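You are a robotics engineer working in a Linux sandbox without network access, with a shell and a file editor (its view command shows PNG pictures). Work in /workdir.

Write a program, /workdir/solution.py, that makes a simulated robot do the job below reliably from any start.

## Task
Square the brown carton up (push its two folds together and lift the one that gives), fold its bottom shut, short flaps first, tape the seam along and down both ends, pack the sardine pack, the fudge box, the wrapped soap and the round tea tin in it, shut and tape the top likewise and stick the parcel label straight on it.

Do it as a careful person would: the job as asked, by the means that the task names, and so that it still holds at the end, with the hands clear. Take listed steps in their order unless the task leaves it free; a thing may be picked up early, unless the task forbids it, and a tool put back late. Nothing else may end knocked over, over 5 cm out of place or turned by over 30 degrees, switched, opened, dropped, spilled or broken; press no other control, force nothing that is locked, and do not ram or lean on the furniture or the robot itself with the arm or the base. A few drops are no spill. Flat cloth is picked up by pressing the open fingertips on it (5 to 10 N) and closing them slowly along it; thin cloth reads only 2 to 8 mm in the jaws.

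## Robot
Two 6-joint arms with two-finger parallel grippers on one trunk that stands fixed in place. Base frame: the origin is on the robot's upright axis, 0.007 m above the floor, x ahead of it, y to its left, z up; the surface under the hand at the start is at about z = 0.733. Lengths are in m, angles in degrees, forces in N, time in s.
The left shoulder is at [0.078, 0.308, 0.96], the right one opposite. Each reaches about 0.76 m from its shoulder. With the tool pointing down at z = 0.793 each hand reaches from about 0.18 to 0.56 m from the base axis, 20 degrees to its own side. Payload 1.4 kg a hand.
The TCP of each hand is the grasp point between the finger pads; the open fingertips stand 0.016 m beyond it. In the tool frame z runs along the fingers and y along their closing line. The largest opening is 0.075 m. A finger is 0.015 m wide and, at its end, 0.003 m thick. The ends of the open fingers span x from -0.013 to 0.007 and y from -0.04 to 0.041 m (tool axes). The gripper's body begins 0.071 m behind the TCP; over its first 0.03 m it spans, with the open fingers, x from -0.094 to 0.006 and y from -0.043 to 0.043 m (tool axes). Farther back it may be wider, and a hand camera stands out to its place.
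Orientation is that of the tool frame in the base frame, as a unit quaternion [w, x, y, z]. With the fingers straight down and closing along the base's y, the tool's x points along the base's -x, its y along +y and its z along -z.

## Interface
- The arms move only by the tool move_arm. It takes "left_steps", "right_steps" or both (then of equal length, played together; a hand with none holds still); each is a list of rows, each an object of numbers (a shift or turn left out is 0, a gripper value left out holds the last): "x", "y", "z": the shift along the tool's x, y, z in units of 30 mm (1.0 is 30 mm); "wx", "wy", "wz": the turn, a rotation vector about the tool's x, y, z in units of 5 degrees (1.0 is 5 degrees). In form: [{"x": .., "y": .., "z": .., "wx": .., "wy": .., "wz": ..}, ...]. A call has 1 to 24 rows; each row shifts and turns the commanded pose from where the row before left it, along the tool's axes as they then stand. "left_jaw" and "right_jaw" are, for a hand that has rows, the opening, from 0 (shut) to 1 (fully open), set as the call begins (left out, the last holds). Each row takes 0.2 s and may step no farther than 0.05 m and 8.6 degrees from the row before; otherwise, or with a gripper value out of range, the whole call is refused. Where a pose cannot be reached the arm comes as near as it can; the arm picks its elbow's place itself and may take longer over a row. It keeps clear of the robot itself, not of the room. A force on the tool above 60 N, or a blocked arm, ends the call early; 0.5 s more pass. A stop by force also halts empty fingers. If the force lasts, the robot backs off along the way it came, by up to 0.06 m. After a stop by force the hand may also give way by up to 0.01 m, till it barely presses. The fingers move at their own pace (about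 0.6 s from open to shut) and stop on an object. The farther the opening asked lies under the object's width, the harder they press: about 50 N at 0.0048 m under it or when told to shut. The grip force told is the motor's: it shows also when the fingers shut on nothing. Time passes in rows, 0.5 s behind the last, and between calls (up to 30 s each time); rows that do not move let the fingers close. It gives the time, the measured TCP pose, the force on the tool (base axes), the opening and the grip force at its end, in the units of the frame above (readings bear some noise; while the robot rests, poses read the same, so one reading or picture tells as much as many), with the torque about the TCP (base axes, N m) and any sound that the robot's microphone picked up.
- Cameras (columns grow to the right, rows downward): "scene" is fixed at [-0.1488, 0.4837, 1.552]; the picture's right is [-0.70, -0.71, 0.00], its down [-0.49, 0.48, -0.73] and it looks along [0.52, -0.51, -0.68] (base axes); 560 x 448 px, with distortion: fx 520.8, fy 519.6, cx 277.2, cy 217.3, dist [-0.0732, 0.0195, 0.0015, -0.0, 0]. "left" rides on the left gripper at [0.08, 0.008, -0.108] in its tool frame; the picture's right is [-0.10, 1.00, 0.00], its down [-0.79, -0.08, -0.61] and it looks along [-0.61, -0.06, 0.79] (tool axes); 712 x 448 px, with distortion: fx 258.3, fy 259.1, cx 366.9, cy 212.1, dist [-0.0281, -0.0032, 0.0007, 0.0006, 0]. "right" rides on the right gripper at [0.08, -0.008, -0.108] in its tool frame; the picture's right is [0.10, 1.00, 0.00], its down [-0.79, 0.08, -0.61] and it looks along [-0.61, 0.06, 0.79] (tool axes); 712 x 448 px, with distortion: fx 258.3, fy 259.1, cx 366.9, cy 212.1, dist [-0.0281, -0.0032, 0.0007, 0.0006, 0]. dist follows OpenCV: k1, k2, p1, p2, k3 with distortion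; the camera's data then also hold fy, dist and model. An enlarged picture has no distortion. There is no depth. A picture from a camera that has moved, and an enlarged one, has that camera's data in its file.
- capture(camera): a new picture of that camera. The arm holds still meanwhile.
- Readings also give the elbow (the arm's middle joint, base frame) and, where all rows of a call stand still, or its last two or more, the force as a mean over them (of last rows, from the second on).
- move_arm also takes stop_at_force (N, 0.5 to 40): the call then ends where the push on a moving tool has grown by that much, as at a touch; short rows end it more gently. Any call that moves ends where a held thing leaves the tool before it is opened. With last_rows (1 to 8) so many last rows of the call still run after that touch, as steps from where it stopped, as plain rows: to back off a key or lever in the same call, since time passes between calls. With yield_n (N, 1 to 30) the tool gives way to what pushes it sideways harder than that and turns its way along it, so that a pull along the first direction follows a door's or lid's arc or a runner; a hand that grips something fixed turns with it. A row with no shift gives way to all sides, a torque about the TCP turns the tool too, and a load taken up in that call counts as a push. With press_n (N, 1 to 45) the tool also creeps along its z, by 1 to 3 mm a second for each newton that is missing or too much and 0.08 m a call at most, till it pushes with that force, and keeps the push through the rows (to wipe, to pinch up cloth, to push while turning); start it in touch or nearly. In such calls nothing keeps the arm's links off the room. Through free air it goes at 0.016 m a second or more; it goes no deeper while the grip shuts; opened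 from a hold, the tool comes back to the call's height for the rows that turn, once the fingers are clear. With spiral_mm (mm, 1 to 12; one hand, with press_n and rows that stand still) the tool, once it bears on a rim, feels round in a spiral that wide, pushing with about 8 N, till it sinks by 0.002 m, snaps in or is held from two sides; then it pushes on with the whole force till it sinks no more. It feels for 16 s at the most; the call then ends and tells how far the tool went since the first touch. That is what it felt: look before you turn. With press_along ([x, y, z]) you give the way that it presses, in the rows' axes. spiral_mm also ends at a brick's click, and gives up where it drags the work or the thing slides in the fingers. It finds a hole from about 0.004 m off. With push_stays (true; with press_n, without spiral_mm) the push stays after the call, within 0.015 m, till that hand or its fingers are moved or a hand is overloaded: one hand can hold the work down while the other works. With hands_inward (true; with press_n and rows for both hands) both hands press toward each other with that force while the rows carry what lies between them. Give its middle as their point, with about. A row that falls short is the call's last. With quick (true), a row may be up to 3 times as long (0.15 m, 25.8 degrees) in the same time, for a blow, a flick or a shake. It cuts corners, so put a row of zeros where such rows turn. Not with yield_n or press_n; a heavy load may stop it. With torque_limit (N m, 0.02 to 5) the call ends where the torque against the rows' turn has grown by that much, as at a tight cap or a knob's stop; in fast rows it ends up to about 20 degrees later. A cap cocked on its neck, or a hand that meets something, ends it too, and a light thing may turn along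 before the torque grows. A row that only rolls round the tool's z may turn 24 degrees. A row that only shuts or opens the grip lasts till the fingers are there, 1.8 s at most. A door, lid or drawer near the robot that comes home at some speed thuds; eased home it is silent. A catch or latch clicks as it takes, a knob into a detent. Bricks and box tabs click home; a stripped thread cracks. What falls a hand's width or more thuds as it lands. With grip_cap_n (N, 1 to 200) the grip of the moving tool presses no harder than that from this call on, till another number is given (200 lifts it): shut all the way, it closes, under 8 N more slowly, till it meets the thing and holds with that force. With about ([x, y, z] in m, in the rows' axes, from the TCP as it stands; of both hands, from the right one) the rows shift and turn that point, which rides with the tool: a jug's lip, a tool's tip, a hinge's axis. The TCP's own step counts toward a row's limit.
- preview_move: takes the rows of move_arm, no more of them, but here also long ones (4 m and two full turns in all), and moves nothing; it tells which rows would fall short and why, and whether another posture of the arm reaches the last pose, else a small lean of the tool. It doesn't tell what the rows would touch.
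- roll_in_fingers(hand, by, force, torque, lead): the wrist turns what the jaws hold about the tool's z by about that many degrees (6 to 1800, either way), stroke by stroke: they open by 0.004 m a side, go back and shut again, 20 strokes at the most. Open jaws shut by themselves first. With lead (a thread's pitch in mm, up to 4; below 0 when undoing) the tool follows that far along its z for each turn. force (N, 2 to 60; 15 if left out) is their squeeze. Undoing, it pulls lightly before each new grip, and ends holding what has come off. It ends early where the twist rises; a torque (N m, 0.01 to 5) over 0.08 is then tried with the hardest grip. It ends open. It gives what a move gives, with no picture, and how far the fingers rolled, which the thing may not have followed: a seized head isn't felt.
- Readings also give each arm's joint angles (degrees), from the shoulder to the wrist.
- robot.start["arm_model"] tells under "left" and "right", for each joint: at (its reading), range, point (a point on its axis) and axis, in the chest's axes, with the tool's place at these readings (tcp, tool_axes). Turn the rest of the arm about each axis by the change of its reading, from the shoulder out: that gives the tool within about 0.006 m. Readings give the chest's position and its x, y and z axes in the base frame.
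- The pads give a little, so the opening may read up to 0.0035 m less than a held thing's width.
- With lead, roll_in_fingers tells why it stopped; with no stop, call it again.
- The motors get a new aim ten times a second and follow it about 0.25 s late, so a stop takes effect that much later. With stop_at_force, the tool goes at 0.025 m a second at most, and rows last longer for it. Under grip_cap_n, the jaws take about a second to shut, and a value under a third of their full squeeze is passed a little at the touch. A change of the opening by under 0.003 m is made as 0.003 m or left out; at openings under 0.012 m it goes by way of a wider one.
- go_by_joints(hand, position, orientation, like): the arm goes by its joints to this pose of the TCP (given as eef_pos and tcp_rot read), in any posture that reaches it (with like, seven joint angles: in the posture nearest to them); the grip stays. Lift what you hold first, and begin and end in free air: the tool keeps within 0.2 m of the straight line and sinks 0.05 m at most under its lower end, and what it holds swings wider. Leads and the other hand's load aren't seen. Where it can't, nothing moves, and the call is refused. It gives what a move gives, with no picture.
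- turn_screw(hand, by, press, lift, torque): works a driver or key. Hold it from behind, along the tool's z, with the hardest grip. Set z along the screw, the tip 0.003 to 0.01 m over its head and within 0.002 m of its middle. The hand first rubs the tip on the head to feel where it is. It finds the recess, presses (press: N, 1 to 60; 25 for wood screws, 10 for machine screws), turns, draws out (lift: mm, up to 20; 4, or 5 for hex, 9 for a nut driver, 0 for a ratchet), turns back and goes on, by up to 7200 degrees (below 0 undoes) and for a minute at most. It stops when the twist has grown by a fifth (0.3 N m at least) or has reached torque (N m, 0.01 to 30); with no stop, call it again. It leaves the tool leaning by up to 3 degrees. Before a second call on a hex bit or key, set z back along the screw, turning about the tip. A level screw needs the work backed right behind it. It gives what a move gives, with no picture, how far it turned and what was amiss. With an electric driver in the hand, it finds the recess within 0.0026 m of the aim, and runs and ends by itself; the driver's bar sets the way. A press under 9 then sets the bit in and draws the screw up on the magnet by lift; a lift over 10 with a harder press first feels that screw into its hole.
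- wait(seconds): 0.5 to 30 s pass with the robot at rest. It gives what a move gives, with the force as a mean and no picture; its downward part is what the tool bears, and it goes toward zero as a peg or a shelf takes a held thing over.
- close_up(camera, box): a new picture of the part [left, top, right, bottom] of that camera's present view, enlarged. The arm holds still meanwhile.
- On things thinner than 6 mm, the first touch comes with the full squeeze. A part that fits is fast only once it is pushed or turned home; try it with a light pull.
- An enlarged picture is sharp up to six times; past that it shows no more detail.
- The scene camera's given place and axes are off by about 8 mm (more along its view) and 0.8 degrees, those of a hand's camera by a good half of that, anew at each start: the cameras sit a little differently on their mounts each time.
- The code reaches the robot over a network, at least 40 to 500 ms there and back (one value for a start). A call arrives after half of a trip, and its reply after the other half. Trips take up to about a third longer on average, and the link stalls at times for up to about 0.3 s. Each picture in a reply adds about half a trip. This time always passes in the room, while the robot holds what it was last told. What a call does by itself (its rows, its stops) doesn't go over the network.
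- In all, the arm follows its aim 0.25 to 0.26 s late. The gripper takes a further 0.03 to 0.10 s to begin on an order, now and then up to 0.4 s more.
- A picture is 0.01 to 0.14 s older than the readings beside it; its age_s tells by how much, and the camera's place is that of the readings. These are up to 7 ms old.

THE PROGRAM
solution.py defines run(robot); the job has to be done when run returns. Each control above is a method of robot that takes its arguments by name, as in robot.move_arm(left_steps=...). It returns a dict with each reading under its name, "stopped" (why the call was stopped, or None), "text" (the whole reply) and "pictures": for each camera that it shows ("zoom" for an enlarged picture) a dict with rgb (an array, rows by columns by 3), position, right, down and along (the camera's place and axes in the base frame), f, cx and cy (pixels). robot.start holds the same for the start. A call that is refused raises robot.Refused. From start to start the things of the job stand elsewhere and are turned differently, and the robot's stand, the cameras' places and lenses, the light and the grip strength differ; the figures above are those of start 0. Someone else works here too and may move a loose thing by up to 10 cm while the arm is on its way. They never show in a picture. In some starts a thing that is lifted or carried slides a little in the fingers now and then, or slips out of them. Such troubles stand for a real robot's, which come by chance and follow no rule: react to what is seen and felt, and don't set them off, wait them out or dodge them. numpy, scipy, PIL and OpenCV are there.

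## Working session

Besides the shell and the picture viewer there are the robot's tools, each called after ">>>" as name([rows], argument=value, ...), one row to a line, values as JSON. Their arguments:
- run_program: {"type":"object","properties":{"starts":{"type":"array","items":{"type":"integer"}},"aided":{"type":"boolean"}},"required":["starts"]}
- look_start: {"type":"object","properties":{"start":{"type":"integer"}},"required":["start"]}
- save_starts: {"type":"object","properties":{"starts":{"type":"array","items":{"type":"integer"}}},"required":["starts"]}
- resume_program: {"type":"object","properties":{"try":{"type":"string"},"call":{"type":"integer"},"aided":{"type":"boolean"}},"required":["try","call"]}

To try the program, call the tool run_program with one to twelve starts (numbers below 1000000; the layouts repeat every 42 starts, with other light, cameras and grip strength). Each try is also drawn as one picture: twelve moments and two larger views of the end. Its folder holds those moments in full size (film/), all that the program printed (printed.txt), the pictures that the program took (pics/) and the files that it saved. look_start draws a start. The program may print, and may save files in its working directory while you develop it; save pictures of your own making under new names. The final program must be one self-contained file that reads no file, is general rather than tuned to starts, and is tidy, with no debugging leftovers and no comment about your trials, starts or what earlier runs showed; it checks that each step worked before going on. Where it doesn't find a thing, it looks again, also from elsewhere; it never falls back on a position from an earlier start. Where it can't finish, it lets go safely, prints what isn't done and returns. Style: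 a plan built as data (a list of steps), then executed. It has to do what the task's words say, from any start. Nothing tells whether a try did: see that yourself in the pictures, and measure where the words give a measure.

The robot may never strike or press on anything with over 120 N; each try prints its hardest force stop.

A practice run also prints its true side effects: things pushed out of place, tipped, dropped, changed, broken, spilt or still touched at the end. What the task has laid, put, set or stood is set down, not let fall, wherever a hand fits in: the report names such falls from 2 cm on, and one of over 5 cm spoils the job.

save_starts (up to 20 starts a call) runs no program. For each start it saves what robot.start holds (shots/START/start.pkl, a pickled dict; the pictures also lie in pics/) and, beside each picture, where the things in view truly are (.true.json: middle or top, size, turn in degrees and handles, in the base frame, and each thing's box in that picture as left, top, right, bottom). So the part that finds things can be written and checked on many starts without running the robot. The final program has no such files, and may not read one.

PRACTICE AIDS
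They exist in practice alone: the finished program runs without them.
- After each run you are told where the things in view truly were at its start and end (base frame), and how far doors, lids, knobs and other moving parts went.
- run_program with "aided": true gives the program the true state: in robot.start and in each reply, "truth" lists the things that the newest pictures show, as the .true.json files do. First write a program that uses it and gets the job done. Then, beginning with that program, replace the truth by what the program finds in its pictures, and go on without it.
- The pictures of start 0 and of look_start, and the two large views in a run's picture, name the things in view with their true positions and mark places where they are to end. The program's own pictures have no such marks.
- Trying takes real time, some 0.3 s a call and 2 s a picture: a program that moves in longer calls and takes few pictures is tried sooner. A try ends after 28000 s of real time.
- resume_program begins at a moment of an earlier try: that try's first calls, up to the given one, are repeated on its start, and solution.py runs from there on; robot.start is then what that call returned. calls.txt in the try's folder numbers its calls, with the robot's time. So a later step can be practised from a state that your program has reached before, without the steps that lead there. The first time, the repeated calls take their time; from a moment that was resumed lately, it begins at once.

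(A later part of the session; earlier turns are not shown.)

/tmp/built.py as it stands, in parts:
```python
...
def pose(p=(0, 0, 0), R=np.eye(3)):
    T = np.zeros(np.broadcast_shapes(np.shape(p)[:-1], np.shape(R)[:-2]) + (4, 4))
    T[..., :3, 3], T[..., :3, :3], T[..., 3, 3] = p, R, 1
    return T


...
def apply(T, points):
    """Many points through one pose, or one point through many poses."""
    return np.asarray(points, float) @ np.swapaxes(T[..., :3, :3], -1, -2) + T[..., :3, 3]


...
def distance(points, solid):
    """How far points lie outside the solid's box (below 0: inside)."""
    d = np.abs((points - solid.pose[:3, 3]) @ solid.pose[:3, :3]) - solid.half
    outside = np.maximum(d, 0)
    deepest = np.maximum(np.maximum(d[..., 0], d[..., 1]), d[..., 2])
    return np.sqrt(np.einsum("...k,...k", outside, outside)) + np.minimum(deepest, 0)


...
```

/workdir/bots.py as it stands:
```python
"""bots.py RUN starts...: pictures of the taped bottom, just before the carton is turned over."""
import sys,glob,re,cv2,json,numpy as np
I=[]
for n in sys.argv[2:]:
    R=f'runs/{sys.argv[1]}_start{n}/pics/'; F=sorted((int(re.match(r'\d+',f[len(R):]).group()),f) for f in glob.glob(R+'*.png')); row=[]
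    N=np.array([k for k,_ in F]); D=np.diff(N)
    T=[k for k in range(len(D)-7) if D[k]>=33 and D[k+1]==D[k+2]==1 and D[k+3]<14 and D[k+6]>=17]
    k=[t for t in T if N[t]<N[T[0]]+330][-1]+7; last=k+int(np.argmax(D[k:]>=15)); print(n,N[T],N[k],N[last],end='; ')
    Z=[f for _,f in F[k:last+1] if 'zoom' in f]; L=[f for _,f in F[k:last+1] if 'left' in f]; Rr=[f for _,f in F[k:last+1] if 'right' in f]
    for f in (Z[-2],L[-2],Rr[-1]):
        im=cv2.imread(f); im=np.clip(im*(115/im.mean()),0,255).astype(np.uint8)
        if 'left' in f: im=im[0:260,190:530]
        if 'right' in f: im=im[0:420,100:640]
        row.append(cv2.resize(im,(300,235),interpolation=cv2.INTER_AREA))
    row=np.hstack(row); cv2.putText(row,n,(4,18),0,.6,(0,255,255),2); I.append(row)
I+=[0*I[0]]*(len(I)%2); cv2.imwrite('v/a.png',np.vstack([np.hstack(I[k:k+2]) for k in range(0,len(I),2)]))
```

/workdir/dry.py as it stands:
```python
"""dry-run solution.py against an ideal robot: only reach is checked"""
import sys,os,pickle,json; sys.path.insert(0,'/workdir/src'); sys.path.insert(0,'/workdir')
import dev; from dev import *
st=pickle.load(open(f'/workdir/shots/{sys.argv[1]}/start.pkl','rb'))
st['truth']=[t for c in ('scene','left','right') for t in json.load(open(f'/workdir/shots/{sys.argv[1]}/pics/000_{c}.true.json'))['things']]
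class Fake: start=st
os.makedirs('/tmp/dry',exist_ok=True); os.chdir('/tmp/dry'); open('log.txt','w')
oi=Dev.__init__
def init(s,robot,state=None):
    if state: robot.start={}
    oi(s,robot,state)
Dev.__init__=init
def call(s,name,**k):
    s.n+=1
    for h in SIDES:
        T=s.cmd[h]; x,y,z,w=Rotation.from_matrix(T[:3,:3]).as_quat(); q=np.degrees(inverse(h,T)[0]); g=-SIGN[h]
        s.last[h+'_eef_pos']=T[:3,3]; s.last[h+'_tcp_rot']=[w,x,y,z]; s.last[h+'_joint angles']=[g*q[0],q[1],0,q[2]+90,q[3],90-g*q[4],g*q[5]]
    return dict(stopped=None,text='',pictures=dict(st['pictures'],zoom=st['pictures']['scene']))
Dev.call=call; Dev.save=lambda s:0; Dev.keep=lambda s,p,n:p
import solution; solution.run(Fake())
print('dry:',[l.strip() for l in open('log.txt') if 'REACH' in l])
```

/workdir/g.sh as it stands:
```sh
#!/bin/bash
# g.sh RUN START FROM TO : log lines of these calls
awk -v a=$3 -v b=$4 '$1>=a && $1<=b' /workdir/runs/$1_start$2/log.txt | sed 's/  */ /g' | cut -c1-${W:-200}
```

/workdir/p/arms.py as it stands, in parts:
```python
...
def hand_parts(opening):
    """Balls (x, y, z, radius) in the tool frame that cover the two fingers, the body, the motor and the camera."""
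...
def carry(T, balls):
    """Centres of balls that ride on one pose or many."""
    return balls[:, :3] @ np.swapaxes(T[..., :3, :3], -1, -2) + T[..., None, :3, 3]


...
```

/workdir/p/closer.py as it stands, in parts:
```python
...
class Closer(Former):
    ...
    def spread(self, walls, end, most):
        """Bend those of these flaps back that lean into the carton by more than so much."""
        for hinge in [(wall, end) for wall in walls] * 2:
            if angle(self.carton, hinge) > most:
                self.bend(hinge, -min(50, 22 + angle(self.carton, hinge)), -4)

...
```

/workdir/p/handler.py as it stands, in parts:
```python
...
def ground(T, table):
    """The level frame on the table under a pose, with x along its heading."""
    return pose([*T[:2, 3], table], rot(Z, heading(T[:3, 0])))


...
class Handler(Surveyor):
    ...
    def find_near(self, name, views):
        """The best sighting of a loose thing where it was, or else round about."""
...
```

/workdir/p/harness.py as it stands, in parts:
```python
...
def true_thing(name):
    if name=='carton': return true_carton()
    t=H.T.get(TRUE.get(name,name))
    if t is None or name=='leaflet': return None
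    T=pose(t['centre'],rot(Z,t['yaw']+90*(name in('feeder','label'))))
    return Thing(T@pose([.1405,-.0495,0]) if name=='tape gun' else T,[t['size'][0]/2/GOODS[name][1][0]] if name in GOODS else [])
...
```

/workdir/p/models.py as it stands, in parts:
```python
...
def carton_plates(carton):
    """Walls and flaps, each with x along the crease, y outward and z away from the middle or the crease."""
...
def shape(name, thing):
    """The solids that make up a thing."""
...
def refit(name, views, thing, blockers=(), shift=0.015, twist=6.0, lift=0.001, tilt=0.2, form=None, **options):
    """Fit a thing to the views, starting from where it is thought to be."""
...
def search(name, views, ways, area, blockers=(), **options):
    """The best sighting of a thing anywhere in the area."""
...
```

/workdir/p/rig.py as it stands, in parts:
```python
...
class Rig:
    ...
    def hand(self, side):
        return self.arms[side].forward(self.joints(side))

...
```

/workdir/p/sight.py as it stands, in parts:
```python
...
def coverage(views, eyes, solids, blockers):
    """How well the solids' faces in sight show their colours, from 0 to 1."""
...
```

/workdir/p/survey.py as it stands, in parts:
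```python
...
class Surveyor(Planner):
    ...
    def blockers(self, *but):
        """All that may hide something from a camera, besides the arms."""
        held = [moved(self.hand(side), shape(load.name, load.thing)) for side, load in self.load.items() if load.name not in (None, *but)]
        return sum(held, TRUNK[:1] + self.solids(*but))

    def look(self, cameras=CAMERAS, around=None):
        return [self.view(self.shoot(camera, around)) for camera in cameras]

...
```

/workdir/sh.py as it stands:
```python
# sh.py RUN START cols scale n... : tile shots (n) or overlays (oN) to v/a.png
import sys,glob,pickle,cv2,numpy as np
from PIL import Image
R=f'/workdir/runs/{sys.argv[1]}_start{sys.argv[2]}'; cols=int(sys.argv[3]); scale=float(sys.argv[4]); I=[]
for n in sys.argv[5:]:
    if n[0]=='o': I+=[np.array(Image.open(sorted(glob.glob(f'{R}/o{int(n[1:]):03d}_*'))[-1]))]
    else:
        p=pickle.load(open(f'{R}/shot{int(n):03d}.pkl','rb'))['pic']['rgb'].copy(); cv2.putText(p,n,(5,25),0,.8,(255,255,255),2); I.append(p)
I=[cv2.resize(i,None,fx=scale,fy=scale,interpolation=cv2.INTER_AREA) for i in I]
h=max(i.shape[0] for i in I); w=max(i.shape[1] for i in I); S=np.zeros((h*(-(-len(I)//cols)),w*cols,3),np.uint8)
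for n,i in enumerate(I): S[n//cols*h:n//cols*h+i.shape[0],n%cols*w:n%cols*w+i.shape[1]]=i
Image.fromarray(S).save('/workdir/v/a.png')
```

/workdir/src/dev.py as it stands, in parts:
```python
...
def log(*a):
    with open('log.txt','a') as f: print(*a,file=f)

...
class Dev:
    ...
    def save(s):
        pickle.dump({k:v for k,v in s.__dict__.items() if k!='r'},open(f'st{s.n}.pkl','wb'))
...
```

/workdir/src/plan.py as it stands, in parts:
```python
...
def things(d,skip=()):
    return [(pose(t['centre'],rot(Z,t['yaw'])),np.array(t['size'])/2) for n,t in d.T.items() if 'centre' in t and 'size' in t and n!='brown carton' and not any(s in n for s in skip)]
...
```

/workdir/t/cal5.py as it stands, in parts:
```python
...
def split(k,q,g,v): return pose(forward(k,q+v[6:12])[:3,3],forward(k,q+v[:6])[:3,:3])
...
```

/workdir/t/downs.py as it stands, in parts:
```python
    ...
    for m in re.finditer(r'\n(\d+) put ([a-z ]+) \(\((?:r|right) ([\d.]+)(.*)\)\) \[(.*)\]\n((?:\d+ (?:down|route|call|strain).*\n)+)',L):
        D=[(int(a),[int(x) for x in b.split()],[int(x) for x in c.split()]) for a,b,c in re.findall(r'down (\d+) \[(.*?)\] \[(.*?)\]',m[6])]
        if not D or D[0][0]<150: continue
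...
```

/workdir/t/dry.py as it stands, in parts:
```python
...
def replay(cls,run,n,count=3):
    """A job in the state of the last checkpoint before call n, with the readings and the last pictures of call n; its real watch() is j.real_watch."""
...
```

```bash
cd /workdir/t; sed -n '/def pick_plan/,/def put_stages/p' ../p/mover.py | grep -v '#D$'; cat > s3.py <<'E'
from dry import *
from job import *
import sys,re,harness
for run,n,k in (('133_start223',796,806),('133_start230',971,978),('133_start230',971,983),('133_start226',909,918),('133_start234',0,0)):
    if not n: continue
    j=replay(Job,run,n); l=[l for l in open(f'/workdir/runs/{run}/read.txt') if l.startswith(f'{k} ')][0].split(' r ')[1]
    p=np.array(re.search(r'\[(.*?)\]',l)[1].split(),float)/1000
    H=pose(p-j.reply['right_eef_pos'])@j.hand('right'); w=float(l.split(' w ')[1].split()[0])/1000
    C=ground(j.true.pose,j.table); L=inv(C)@H; print(run,k,'tcp',mm(L[:3,3]),'z',L[:3,2].round(2),'x',L[:3,0].round(2),j.true.form[:5].round())
    r=[]
    for name,B in zip('f1 f2 body motor cam'.split(),hand_parts(w)):
        for h,P in carton_plates(j.true).items():
            d=distance(carry(H,B),P)-B[:,3]; r.append((round(1000*d.min()),name,mm(B[d.argmin()]).tolist(),h))
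    print('   ',sorted(r,key=lambda x:x[0])[:3])
    print('   ',{g:(mm(apply(inv(C),np.array(harness.H.T[harness.TRUE.get(g,g)]['centre']))).tolist(),mm(np.array(harness.H.T[harness.TRUE.get(g,g)]['size'])/2).tolist()) for g in GOODS})
E
OPENBLAS_NUM_THREADS=1 python3 s3.py
```

```text
    def pick_plan(self, side, errand):
        """The best way for a hand to take a thing so that it can also put it at one of the goals, if there are any.

        The hand may lean to the side, but not for a frail thing, which would be wedged and crushed."""
        name, grips, prefer = errand[:3]
        frames, half = level_frames(name, self.things[name])
        if errand.goals is not None:
            pairs = (errand.goals @ grips[:, None]).reshape(-1, 4, 4)
            placing = self.rate(side, self.put_stages(errand, pairs, 2 * half[1]), np.add.outer(prefer, errand.costs).ravel(), 0, 3)
            prefer = np.minimum(placing.reshape(len(grips), -1).min(1), 99) - bool(errand.fence) * min(placing.min(), DOABLE)
        lean, twist = grid((0, -9, 9) if SQUEEZE[name] > 10 else [0], (0, -8, 8) if name == "tape gun" else [0]).T
        leans = pose(np.outer(0.0006 * np.abs(lean), Z), rot(Z, twist) @ rot(X, lean))
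        poses = ((frames @ leans[:, None]).reshape(-1, 4, 4) @ grips[:, None]).reshape(-1, 4, 4)
        prefer = np.add.outer(prefer, np.repeat(np.abs(lean) / 6 + np.abs(twist) / 10, len(frames))).ravel()
        opening = min(OPEN, 2 * half[1] + 0.024)
        choice = self.choose(side, [Stage(pose(0.045 * Z) @ poses @ pose(-0.025 * Z), opening, self.solids()), Stage(poses, opening, self.solids(name))], prefer)
        return choice.cost, choice, grips[choice.index // (len(leans) * len(frames))], frames[choice.index % len(frames)], opening

    def put_stages(self, errand, poses, width):
133_start223 806 tcp [ 64. -47. 126.] z [ 0.38 -0.32 -0.87] x [-0.92 -0.13 -0.36] [90.  1.  0. -0. -0.]
    [(1, 'f1', [-72.0, 34.0, -60.0, 12.0], ('left', 'top')), (9, 'f2', [4.0, -24.0, 14.0, 2.0], ('front', 'top')), (11, 'f2', [-55.0, -31.0, -40.0, 9.0], ('left', 'top'))]
    {'sardine pack': ([-51.0, -42.0, 22.0], [54.0, 29.0, 14.0]), 'fudge box': ([50.0, -45.0, 241.0], [48.0, 22.0, 18.0]), 'wrapped soap': ([229.0, -277.0, 16.0], [40.0, 25.0, 14.0]), 'tea tin': ([234.0, -149.0, 19.0], [24.0, 24.0, 18.0])}
133_start230 978 tcp [ 61. -49. 119.] z [ 0.41 -0.31 -0.86] x [-0.91 -0.13 -0.39] [90.  0.  0.  0.  1.]
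    [(3, 'f2', [4.0, -28.0, 14.0, 2.0], ('front', 'top')), (5, 'f1', [-72.0, 38.0, -60.0, 12.0], ('left', 'top')), (12, 'f2', [4.0, -28.0, 14.0, 2.0], 'front')]
    {'sardine pack': ([-29.0, -44.0, 20.0], [52.0, 28.0, 14.0]), 'fudge box': ([-43.0, 21.0, 24.0], [54.0, 26.0, 17.0]), 'wrapped soap': ([58.0, 12.0, 20.0], [36.0, 22.0, 14.0]), 'tea tin': ([68.0, -42.0, 244.0], [27.0, 27.0, 19.0])}
133_start230 983 tcp [ 57. -51.  32.] z [ 0.41 -0.31 -0.86] x [-0.91 -0.13 -0.39] [90.  0.  0.  0.  1.]
    [(-2, 'f2', [4.0, -31.0, 14.0, 2.0], 'front'), (0, 'f1', [4.0, 31.0, 14.0, 2.0], ('left', 'bottom')), (3, 'f2', [-7.0, -41.0, -60.0, 12.0], ('front', 'top'))]
    {'sardine pack': ([-29.0, -44.0, 20.0], [52.0, 28.0, 14.0]), 'fudge box': ([-43.0, 21.0, 24.0], [54.0, 26.0, 17.0]), 'wrapped soap': ([58.0, 12.0, 20.0], [36.0, 22.0, 14.0]), 'tea tin': ([68.0, -42.0, 244.0], [27.0, 27.0, 19.0])}
133_start226 918 tcp [-42.  17.  51.] z [-0.32 -0.04 -0.95] x [ 0.95 -0.02 -0.32] [89. -2.  1.  1.  1.]
    [(13, 'body', [-80.0, 29.0, -85.0, 16.0], ('right', 'top')), (16, 'f2', [-72.0, -35.0, -60.0, 12.0], ('back', 'top')), (16, 'body', [-80.0, -29.0, -85.0, 16.0], ('back', 'top'))]
    {'sardine pack': ([-42.0, -37.0, 22.0], [56.0, 30.0, 14.0]), 'fudge box': ([63.0, -48.0, 40.0], [52.0, 25.0, 20.0]), 'wrapped soap': ([-39.0, 16.0, 233.0], [37.0, 24.0, 14.0]), 'tea tin': ([318.0, -129.0, 19.0], [26.0, 26.0, 18.0])}
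```

```bash
cd /workdir; grep "seen tea tin\|pick tea\|put tea\|pack tea" runs/133_start219/log.txt | sed 's/  */ /g' | cut -c1-140; W=200 ./g.sh 133 219 1118 1152 | grep -v push; W=220 ./g.sh 133 219 478 502 | tail -12; sed -n '/def free_spots/,$p' p/mover.py | grep -v '#D$'
```

```text
46 seen tea tin 0.51/0.66 221 [522 307 21] 1 ERR [3 -1 3] -0 [-0.11]
859 seen tea tin 0.69/0.69 64 [668 180 26] 57 ERR [149 -128 8] 0 [-0.11]
939 pack tea tin 127
939 pick tea tin ((right 126 margin -68 lack [0 1.2] q [39 80 -76 72 -5 160]))
962 seen tea tin 0.00/0.03 46 [473 -186 27] 0 ERR [-46 -494 10] -0 [-0.11]
965 seen tea tin 0.56/0.73 43 [524 315 19] 0 ERR [5 7 2] -0 [-0.11]
968 seen tea tin 0.58/0.69 89 [521 312 20] 0 ERR [2 4 2] -0 [-0.11]
968 seen tea tin 0.58/0.69 89 [521 312 20] 0 ERR [2 4 2] -0 [-0.11]
968 pack tea tin 82.2
968 pick tea tin ((l 0))
972 seen tea tin 0.58/0.71 88 [520 312 20] 0 ERR [1 4 2] -0 [-0.09]
980 put tea tin ((l 0)) [325 25 761]
990 seen tea tin 0.54/0.68 46 [325 24 22] -75 ERR [2 -0 4] -0 [-0.09]
992 pack tea tin 0.0713
992 pick tea tin ((r 0.1))
998 seen tea tin 0.56/0.72 67 [324 24 22] -75 ERR [1 -0 5] -0 [-0.09]
1016 put tea tin ((r 1.6)) [385 -185 771]
1032 seen tea tin 0.75/0.75 46 [379 -180 26] 0 ERR [-2 4 2] 0 [-0.1]
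1123 seen carton 0.79/0.79 509 [408 -194 51] yaw 119 roll 0 pitch 1 c 90 top [66 1 65 -0] bot [90 90 90 90] ERR [0 1 0] -0.8 [-0 -0 0 -0 -0 0 -0 0 -0]
1123 STEP 20 fold_short | sim 1631 wall 2144 cpu 254
1129 seen carton 0.79/0.79 507 [408 -193 50] yaw 119 roll 0 pitch 1 c 90 top [66 1 65 -0] bot [90 90 90 90] ERR [0 1 -0] -0.8 [-0 -0 0 -0 -0 0 -0 0 -0]
1129 long (front top) ((left 5.64 margin 15 lack [0 0 0 0.7 1 0] q [-39 17 14 1 -19 11]) (r 2.5))
1135 seen carton 0.82/0.82 478 [409 -193 51] yaw 118 roll 0 pitch 0 c 89 top [66 0 67 0] bot [90 90 90 90] ERR [1 2 0] -1.1 [-1 0 -1 2 0 0 -0 0 -0]
1147 (bent 3 [3 9 -10] [0 2 -4]) TRUE [405 -203 56] yaw 117 roll -3 pitch -1 c 90 top [88 -18 88 66] bot [90 90 90 90]
1150 seen carton 0.71/0.71 208 [406 -201 53] yaw 117 roll -2 pitch 0 c 90 top [88 29 86 66] bot [90 90 90 90] ERR [0 1 -3] -0.5 [-0 -0 47 -2 -0 0 -0 0 -0]
487 again 4
489 roll [-137 -15] [-134 -2 -9] [0 -1 -0] 
491 roll [-136 0] [-137 1 -2] [0 0 0] 
492 roll [-135 15] [-141 -2 16] [0 0 -1] 
494 roll [-121 15] [-120 1 17] [-1 0 1] 
495 roll [-107 15] [-106 -1 18] [-0 1 0] 
496 roll [-107 13] [-107 -3 8] [-0 2 -5] rip
497 roll [-112 13] [-115 1 9] [-1 1 -5] 
497 rips 1 of 0
499 roll [-92 13] [-129 7 -15] [2 -1 -1] 
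499 FAILED tape the tape gun's roller left its way (tape:133 lay_tape:101 roll:94)
502 at failure TRUE [409 -198 134] yaw 129 roll 180 pitch 0 c 90 top [-0 1 -0 -0] bot [90 90 90 90]
    def free_spots(self, name, thing, keep_off=(), handy=1.0, but=None):
        """Level frames for a thing on the table, the best first, and what each costs for lack of room and for being unhandy for the right arm."""
        half = level_frames(name, thing)[1]
        x, y, yaw = grid(np.arange(0.2, 0.6, 0.025), np.arange(-0.6, 0.45, 0.025), range(0, 180, 45)).T
        spots = pose(np.c_[x, y, np.full(len(x), self.table + half[2])], rot(Z, yaw))
        reach = {side: np.linalg.norm((np.r_[spots, [thing.pose]][:, :3, 3] - SHOULDER[side])[:, :2], axis=1) for side in SIDES}
        own, other = ((np.maximum(0, np.abs(reach[side] - 0.34) - 0.1) / 0.03) ** 2 for side in (SIDES if thing.pose[1, 3] > -0.1 else SIDES[::-1]))
        cost = self.crowding(spots, [Solid(pose(), half)], self.solids(name, but) + list(keep_off), 0.055, 0.002) + 2 * np.hypot(x - thing.pose[0, 3], y - thing.pose[1, 3])
        cost += (handy * np.clip((reach["right"] - 0.42) / 0.04, 0, 1.5) ** 2 + np.minimum(own, other + other[-1] + 5))[:-1] + (np.maximum(0, 0.28 - x) / 0.03) ** 2
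        best = np.argsort(cost)[:200]
        spots = np.array([spots[best], spots[best] @ turn(Z, 180)])
        taking = self.rate("right", [Stage(spots @ pose((0.025 - half[2]) * Z, rot(Y, 162)), OPEN, self.solids(name, but, *["carton"] * lying(self.carton)))], stay=0)
        cost = cost[best] + handy * np.minimum(taking.reshape(2, -1).min(0) / FAIR, 1)
        best = np.argsort(cost)[:30]
        return np.concatenate(spots[:, best]), np.tile(cost[best], 2)

    def setting_down(self, name, thing, keep_off=(), handy=1.0):
        """The errand of setting a good on a free spot."""
        spots, costs = self.free_spots(name, thing, keep_off, handy)
        return Errand(name, *grips_on(level_frames(name, thing)[1]), spots, costs - costs[0])

    def shift_aside(self, name, keep_off=(), handy=1.0):
        errand = self.setting_down(name, self.things[name], keep_off, handy)
        if keep_off and gap(errand.goals[0], self.things[name].pose)[0] < 0.012:
            return
        side = self.take(errand)
        self.put(side, errand)
        self.close_look(side, name)
        self.step_back()

    def make_room(self, zone, *keep_off):
        """Move the goods that reach into a solid out of it."""
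        for name in GOODS:
            balls = balls_round(shape(name, self.things[name]), pose())
            if (distance(balls[:, :3], zone) < balls[:, 3]).any():
                self.shift_aside(name, [solid._replace(half=np.subtract(solid.half, 0.02)) for solid in (zone, *keep_off)])
```

```bash
cd /workdir; cat > t/false.py <<'E'
import re,glob,sys,numpy as np
for f in sorted(sum([glob.glob(f'/workdir/runs/{r}_start*/log.txt') for r in sys.argv[1:]],[])):
    L=re.sub(' +',' ',open(f).read()); name=f.split('/')[-2].replace('_start','_'); last={}
    for m in re.finditer(r'\n(\d+) seen (?!carton|label|leaflet)([a-z ]+) ([\d.]+)/([\d.]+) (\d+) \[(.*?)\] -?\d+ ERR \[(.*?)\]',L):
        p=np.array(m[6].split(),float); e=np.linalg.norm(np.array(m[7].split(),float)[:2]); jump=np.linalg.norm((p-last.get(m[2],p))[:2])
        if float(m[3])>.4:
            if e>30: print('FALSE',name,m[1],m[2],m[3],m[4],m[5],'err',round(e),'jump',round(jump))
            last[m[2]]=p
E
python3 t/false.py 127 128 129 130 131 133; grep -n "^SEEN\|^SURE\|SURE =" p/*.py; sed -n '/^def refit/,/^def /p' p/models.py | head -24; python3 bots.py 133 219 213 217 220 221 223 226 230 232 234 241
```

```text
FALSE 127_35 1071 fudge box 0.68 0.77 96 err 59 jump 1
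FALSE 127_38 766 fudge box 0.59 0.59 57 err 33 jump 227
FALSE 128_109 432 fudge box 0.47 0.47 31 err 32 jump 31
FALSE 129_108 329 tape gun 0.83 0.83 68 err 72 jump 147
FALSE 129_108 821 tape gun 0.83 0.83 60 err 60 jump 35
FALSE 129_108 824 tape gun 0.82 0.82 68 err 239 jump 217
FALSE 129_108 1233 sardine pack 0.51 0.59 26 err 33 jump 44
FALSE 129_110 389 wrapped soap 0.47 0.47 48 err 30 jump 33
FALSE 129_44 1122 fudge box 0.46 0.50 57 err 35 jump 50
FALSE 129_50 542 sardine pack 0.60 0.60 31 err 31 jump 28
FALSE 129_50 808 fudge box 0.62 0.62 53 err 34 jump 419
FALSE 129_50 884 fudge box 0.53 0.53 55 err 31 jump 11
FALSE 129_50 935 fudge box 0.62 0.62 87 err 34 jump 29
FALSE 129_61 674 tape gun 0.63 0.63 103 err 122 jump 110
FALSE 130_52 285 sardine pack 0.48 0.48 54 err 34 jump 33
FALSE 130_70 839 tape gun 0.48 0.48 60 err 202 jump 199
FALSE 131_114 653 fudge box 0.54 0.54 39 err 35 jump 36
FALSE 131_71 733 fudge box 0.68 0.68 54 err 34 jump 310
FALSE 131_71 851 fudge box 0.66 0.66 55 err 34 jump 31
FALSE 131_89 428 tape gun 0.61 0.61 72 err 180 jump 190
FALSE 133_219 859 tea tin 0.69 0.69 64 err 196 jump 194
p/survey.py:6:SEEN, SURE = 0.3, 0.45
def refit(name, views, thing, blockers=(), shift=0.015, twist=6.0, lift=0.001, tilt=0.2, form=None, **options):
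    """Fit a thing to the views, starting from where it is thought to be."""
    def placed(v):
        return Thing(pose(thing.pose[:3, 3] + v[:3], expm(np.radians(v[3:6])) @ thing.pose[:3, :3]), v[6:])

    form = np.full(len(thing.form), 0.05) if form is None else form
    spacing = {"carton": 0.012, "leaflet": 0.025}.get(name, 0.006)
    result = fit(views, lambda v: shape(name, placed(v)), np.r_[np.zeros(6), thing.form],
                 np.r_[shift, shift, lift, tilt, tilt, twist, form], blockers, spacing, **options)
    found = placed(result.values)
    score = result.match * min(1, result.count / 30) * min(1, coverage(views, result.eyes, shape(name, found), blockers) / 0.7)
    return Sighting(found, score, result.spread, result)


def search(name, views, ways, area, blockers=(), **options):
219 [589] 683 808; 213 [591] 678 773; 217 [ 631 1241] 714 803; 220 [ 646 1327] 745 860; 221 [ 514 1186] 587 702; 223 [ 570 1334] 645 762; 226 [ 575 1368] 656 831; 230 [ 632 1291] 708 826; 232 [1088] 1184 1246; 234 [727] 827 984; 241 [500] 592 682; 
```

View /workdir/v/a.png

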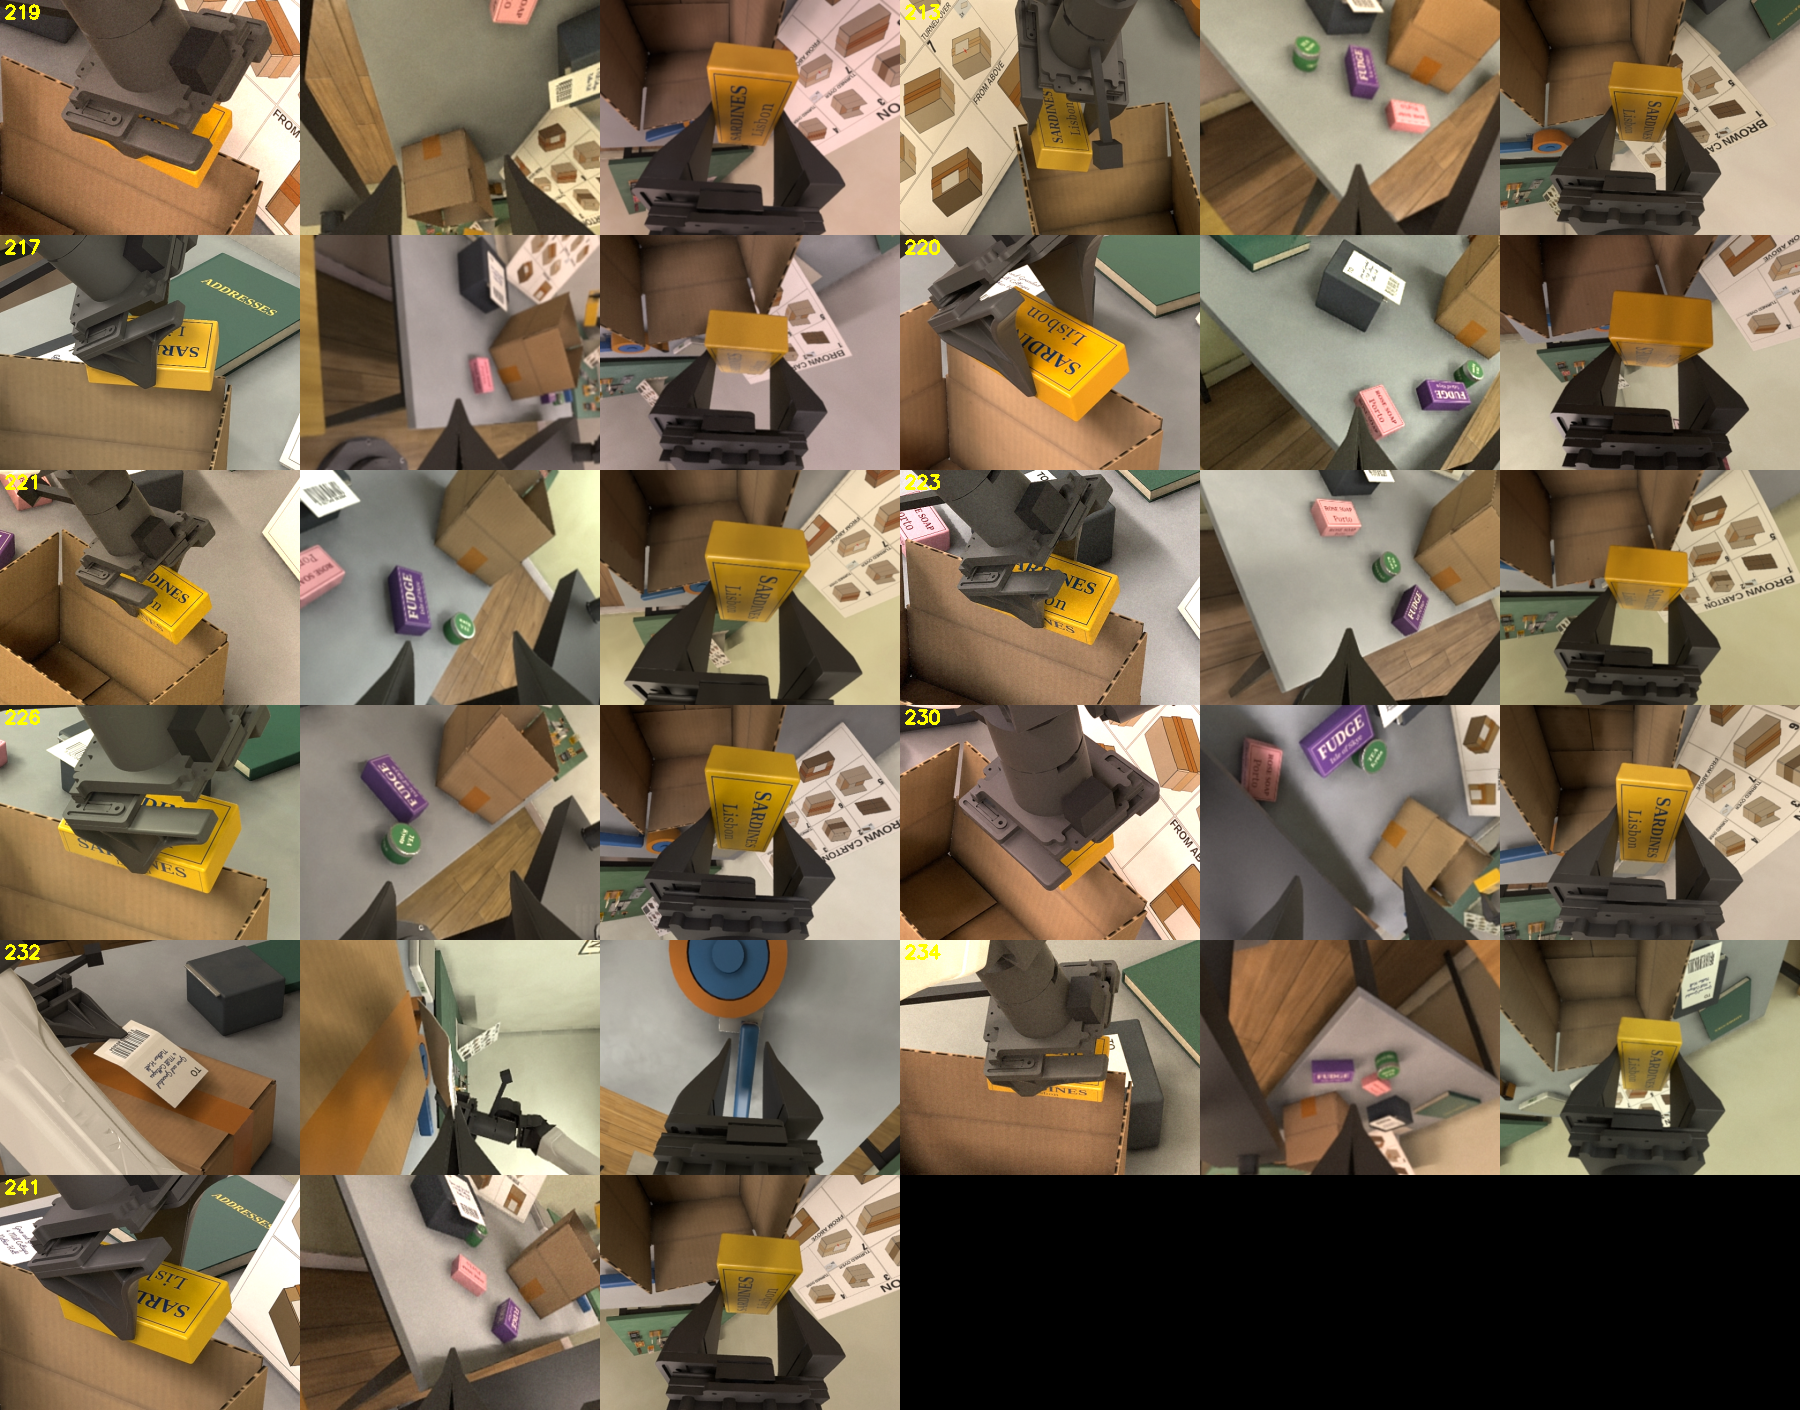

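```bash
cd /workdir/t; grep -n "^def coverage" -A9 ../p/*.py | cut -d- -f3- | head -12; cat > s4.py <<'E'
from dry import *
from job import *
import sys,re,harness,os
cases=[('133_start219',859,'tea tin'),('131_start89',428,'tape gun'),('131_start114',653,'fudge box'),('131_start71',851,'fudge box')]
for f in sorted(glob.glob('/workdir/runs/13[13]_start*/log.txt')):
    L=re.sub(' +',' ',open(f).read()); run=f.split('/')[-2]; steps=[int(x) for x in re.findall(r'\n(\d+) STEP',L)]
    for m in re.finditer(r'\n(\d+) seen (?!carton|label|leaflet)([a-z ]+) ',L):
        if int(m[1])-3 in steps: cases.append((run,int(m[1]),m[2]))
done=set()
for run,n,name in cases:
    if (run,n,name) in done: continue
    done.add((run,n,name)); j=replay(Job,run,n)
    if name not in j.things: continue
    views=j.look(); t=j.things[name]; B=j.blockers(name)
    s=refit(name,views,t,B,form=np.full(len(t.form),.02)); f=j.find_near(name,views); true=harness.true_thing(name)
    jump=np.linalg.norm((f.thing.pose-t.pose)[:2,3]); err=np.linalg.norm((f.thing.pose-true.pose)[:2,3]); old=np.linalg.norm((t.pose-true.pose)[:2,3])
    if jump>.02: print(run[:3],run[9:],n,name[:8],'old: score %.2f cover %.2f'%(s.score,coverage(views,[v.eye for v in views],shape(name,t),B)),'new %.2f'%f.score,f.fit.count,'jump',mm(jump),'err',mm(old),'->',mm(err),'spread',mm(f.spread[:2]))
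E
OPENBLAS_NUM_THREADS=1 timeout 500 python3 s4.py
```

```text
../p/sight.py:241:def coverage(views, eyes, solids, blockers):
    """How well the solids' faces in sight show their colours, from 0 to 1."""
    total, count = 0.0, 1.0
    for solid in solids:
        points = apply(solid.pose, grid(*[(-0.6, 0, 0.6) if h > 0.004 else [0] for h in solid.half]) * solid.half)
        others = [s for s in solids if s is not solid] + list(blockers)
        for view, eye in zip(views, eyes) if solid.colour else ():
            pixels, rays = view.project(points, eye)[None], points - eye[:3, 3]
            seen = sample(view.clear, pixels)[0] * (cast(eye[:3, 3], rays, others)[0] >= cast(eye[:3, 3], rays, [solid])[0])
            total, count = total + seen @ sample(view.share(solid.colour), pixels)[0], count + seen.sum()
133 219 859 tea tin old: score 0.00 cover 0.00 new 0.69 64 jump 193.0 err 3.0 -> 196.0 spread [5. 6.]
131 89 428 tape gun old: score 0.43 cover 0.77 new 0.61 72 jump 191.0 err 13.0 -> 180.0 spread [10.  8.]
131 114 653 fudge bo old: score 0.13 cover 0.00 new 0.54 39 jump 37.0 err 3.0 -> 35.0 spread [3. 5.]Traceback (most recent call last):
  File "/workdir/t/s4.py", line 12, in <module>
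    done.add((run,n,name)); j=replay(Job,run,n)
                              ~~~~~~^^^^^^^^^^^
  File "/workdir/t/dry.py", line 38, in replay
    d=pickle.load(open(f'/workdir/runs/{run}/shot{k:03d}.pkl','rb')); r=j.reply=d['last']; p=d['pic']
                  ~~~~^^^^^^^^^^^^^^^^^^^^^^^^^^^^^^^^^^^^^^^^^^^^^
FileNotFoundError: [Errno 2] No such file or directory: '/workdir/runs/131_start71/shot849.pkl'
```

```bash
cd /workdir/t; sed -i "s/    done.add((run,n,name)); j=replay(Job,run,n)/    done.add((run,n,name))\n    try: j=replay(Job,run,n)\n    except FileNotFoundError: continue/; s/'old: score %.2f cover %.2f'%(s.score,/'old: count %d score %.2f cover %.2f'%(s.fit.count,s.score,/" s4.py; OPENBLAS_NUM_THREADS=1 timeout 560 python3 s4.py; cd ..; python3 sh.py 133 219 1 0.9 o859; cp v/a.png v/b.png; python3 sh.py 131 89 1 0.9 o428; python3 -c "
from PIL import Image; import numpy as np
a,b=[np.array(Image.open(f'/workdir/v/{x}.png')) for x in 'ba']; Image.fromarray(np.vstack([a,b])).save('/workdir/v/a.png')"
```

```text
133 219 859 tea tin old: count 0 score 0.00 cover 0.00 new 0.69 64 jump 193.0 err 3.0 -> 196.0 spread [5. 6.]
131 89 428 tape gun old: count 74 score 0.43 cover 0.77 new 0.61 72 jump 191.0 err 13.0 -> 180.0 spread [10.  8.]
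131 114 653 fudge bo old: count 40 score 0.13 cover 0.00 new 0.54 39 jump 37.0 err 3.0 -> 35.0 spread [3. 5.]
131 114 710 fudge bo old: count 209 score 0.19 cover 0.50 new 0.73 155 jump 38.0 err 35.0 -> 3.0 spread [2. 2.]
131 89 512 tape gun old: count 260 score 0.20 cover 0.50 new 0.63 343 jump 185.0 err 180.0 -> 8.0 spread [3. 6.]
133 230 198 tea tin old: count 133 score 0.00 cover 0.00 new 0.51 133 jump 63.0 err 62.0 -> 2.0 spread [2. 3.]
133 230 294 tea tin old: count 40 score 0.63 cover 0.30 new 0.63 40 jump 22.0 err 28.0 -> 14.0 spread [3. 3.]
133 241 150 wrapped  old: count 60 score 0.00 cover 0.00 new 0.58 30 jump 89.0 err 90.0 -> 17.0 spread [4. 4.]
133 241 195 tea tin old: count 41 score 0.25 cover 0.25 new 0.48 34 jump 32.0 err 33.0 -> 4.0 spread [4. 4.]
133 241 243 wrapped  old: count 72 score 0.22 cover 0.59 new 0.75 63 jump 21.0 err 17.0 -> 5.0 spread [4. 4.]Traceback (most recent call last):
  File "/workdir/sh.py", line 6, in <module>
    if n[0]=='o': I+=[np.array(Image.open(sorted(glob.glob(f'{R}/o{int(n[1:]):03d}_*'))[-1]))]
                                          ~~~~~~~~~~~~~~~~~~~~~~~~~~~~~~~~~~~~~~~~~~~~~^^^^
IndexError: list index out of range
```

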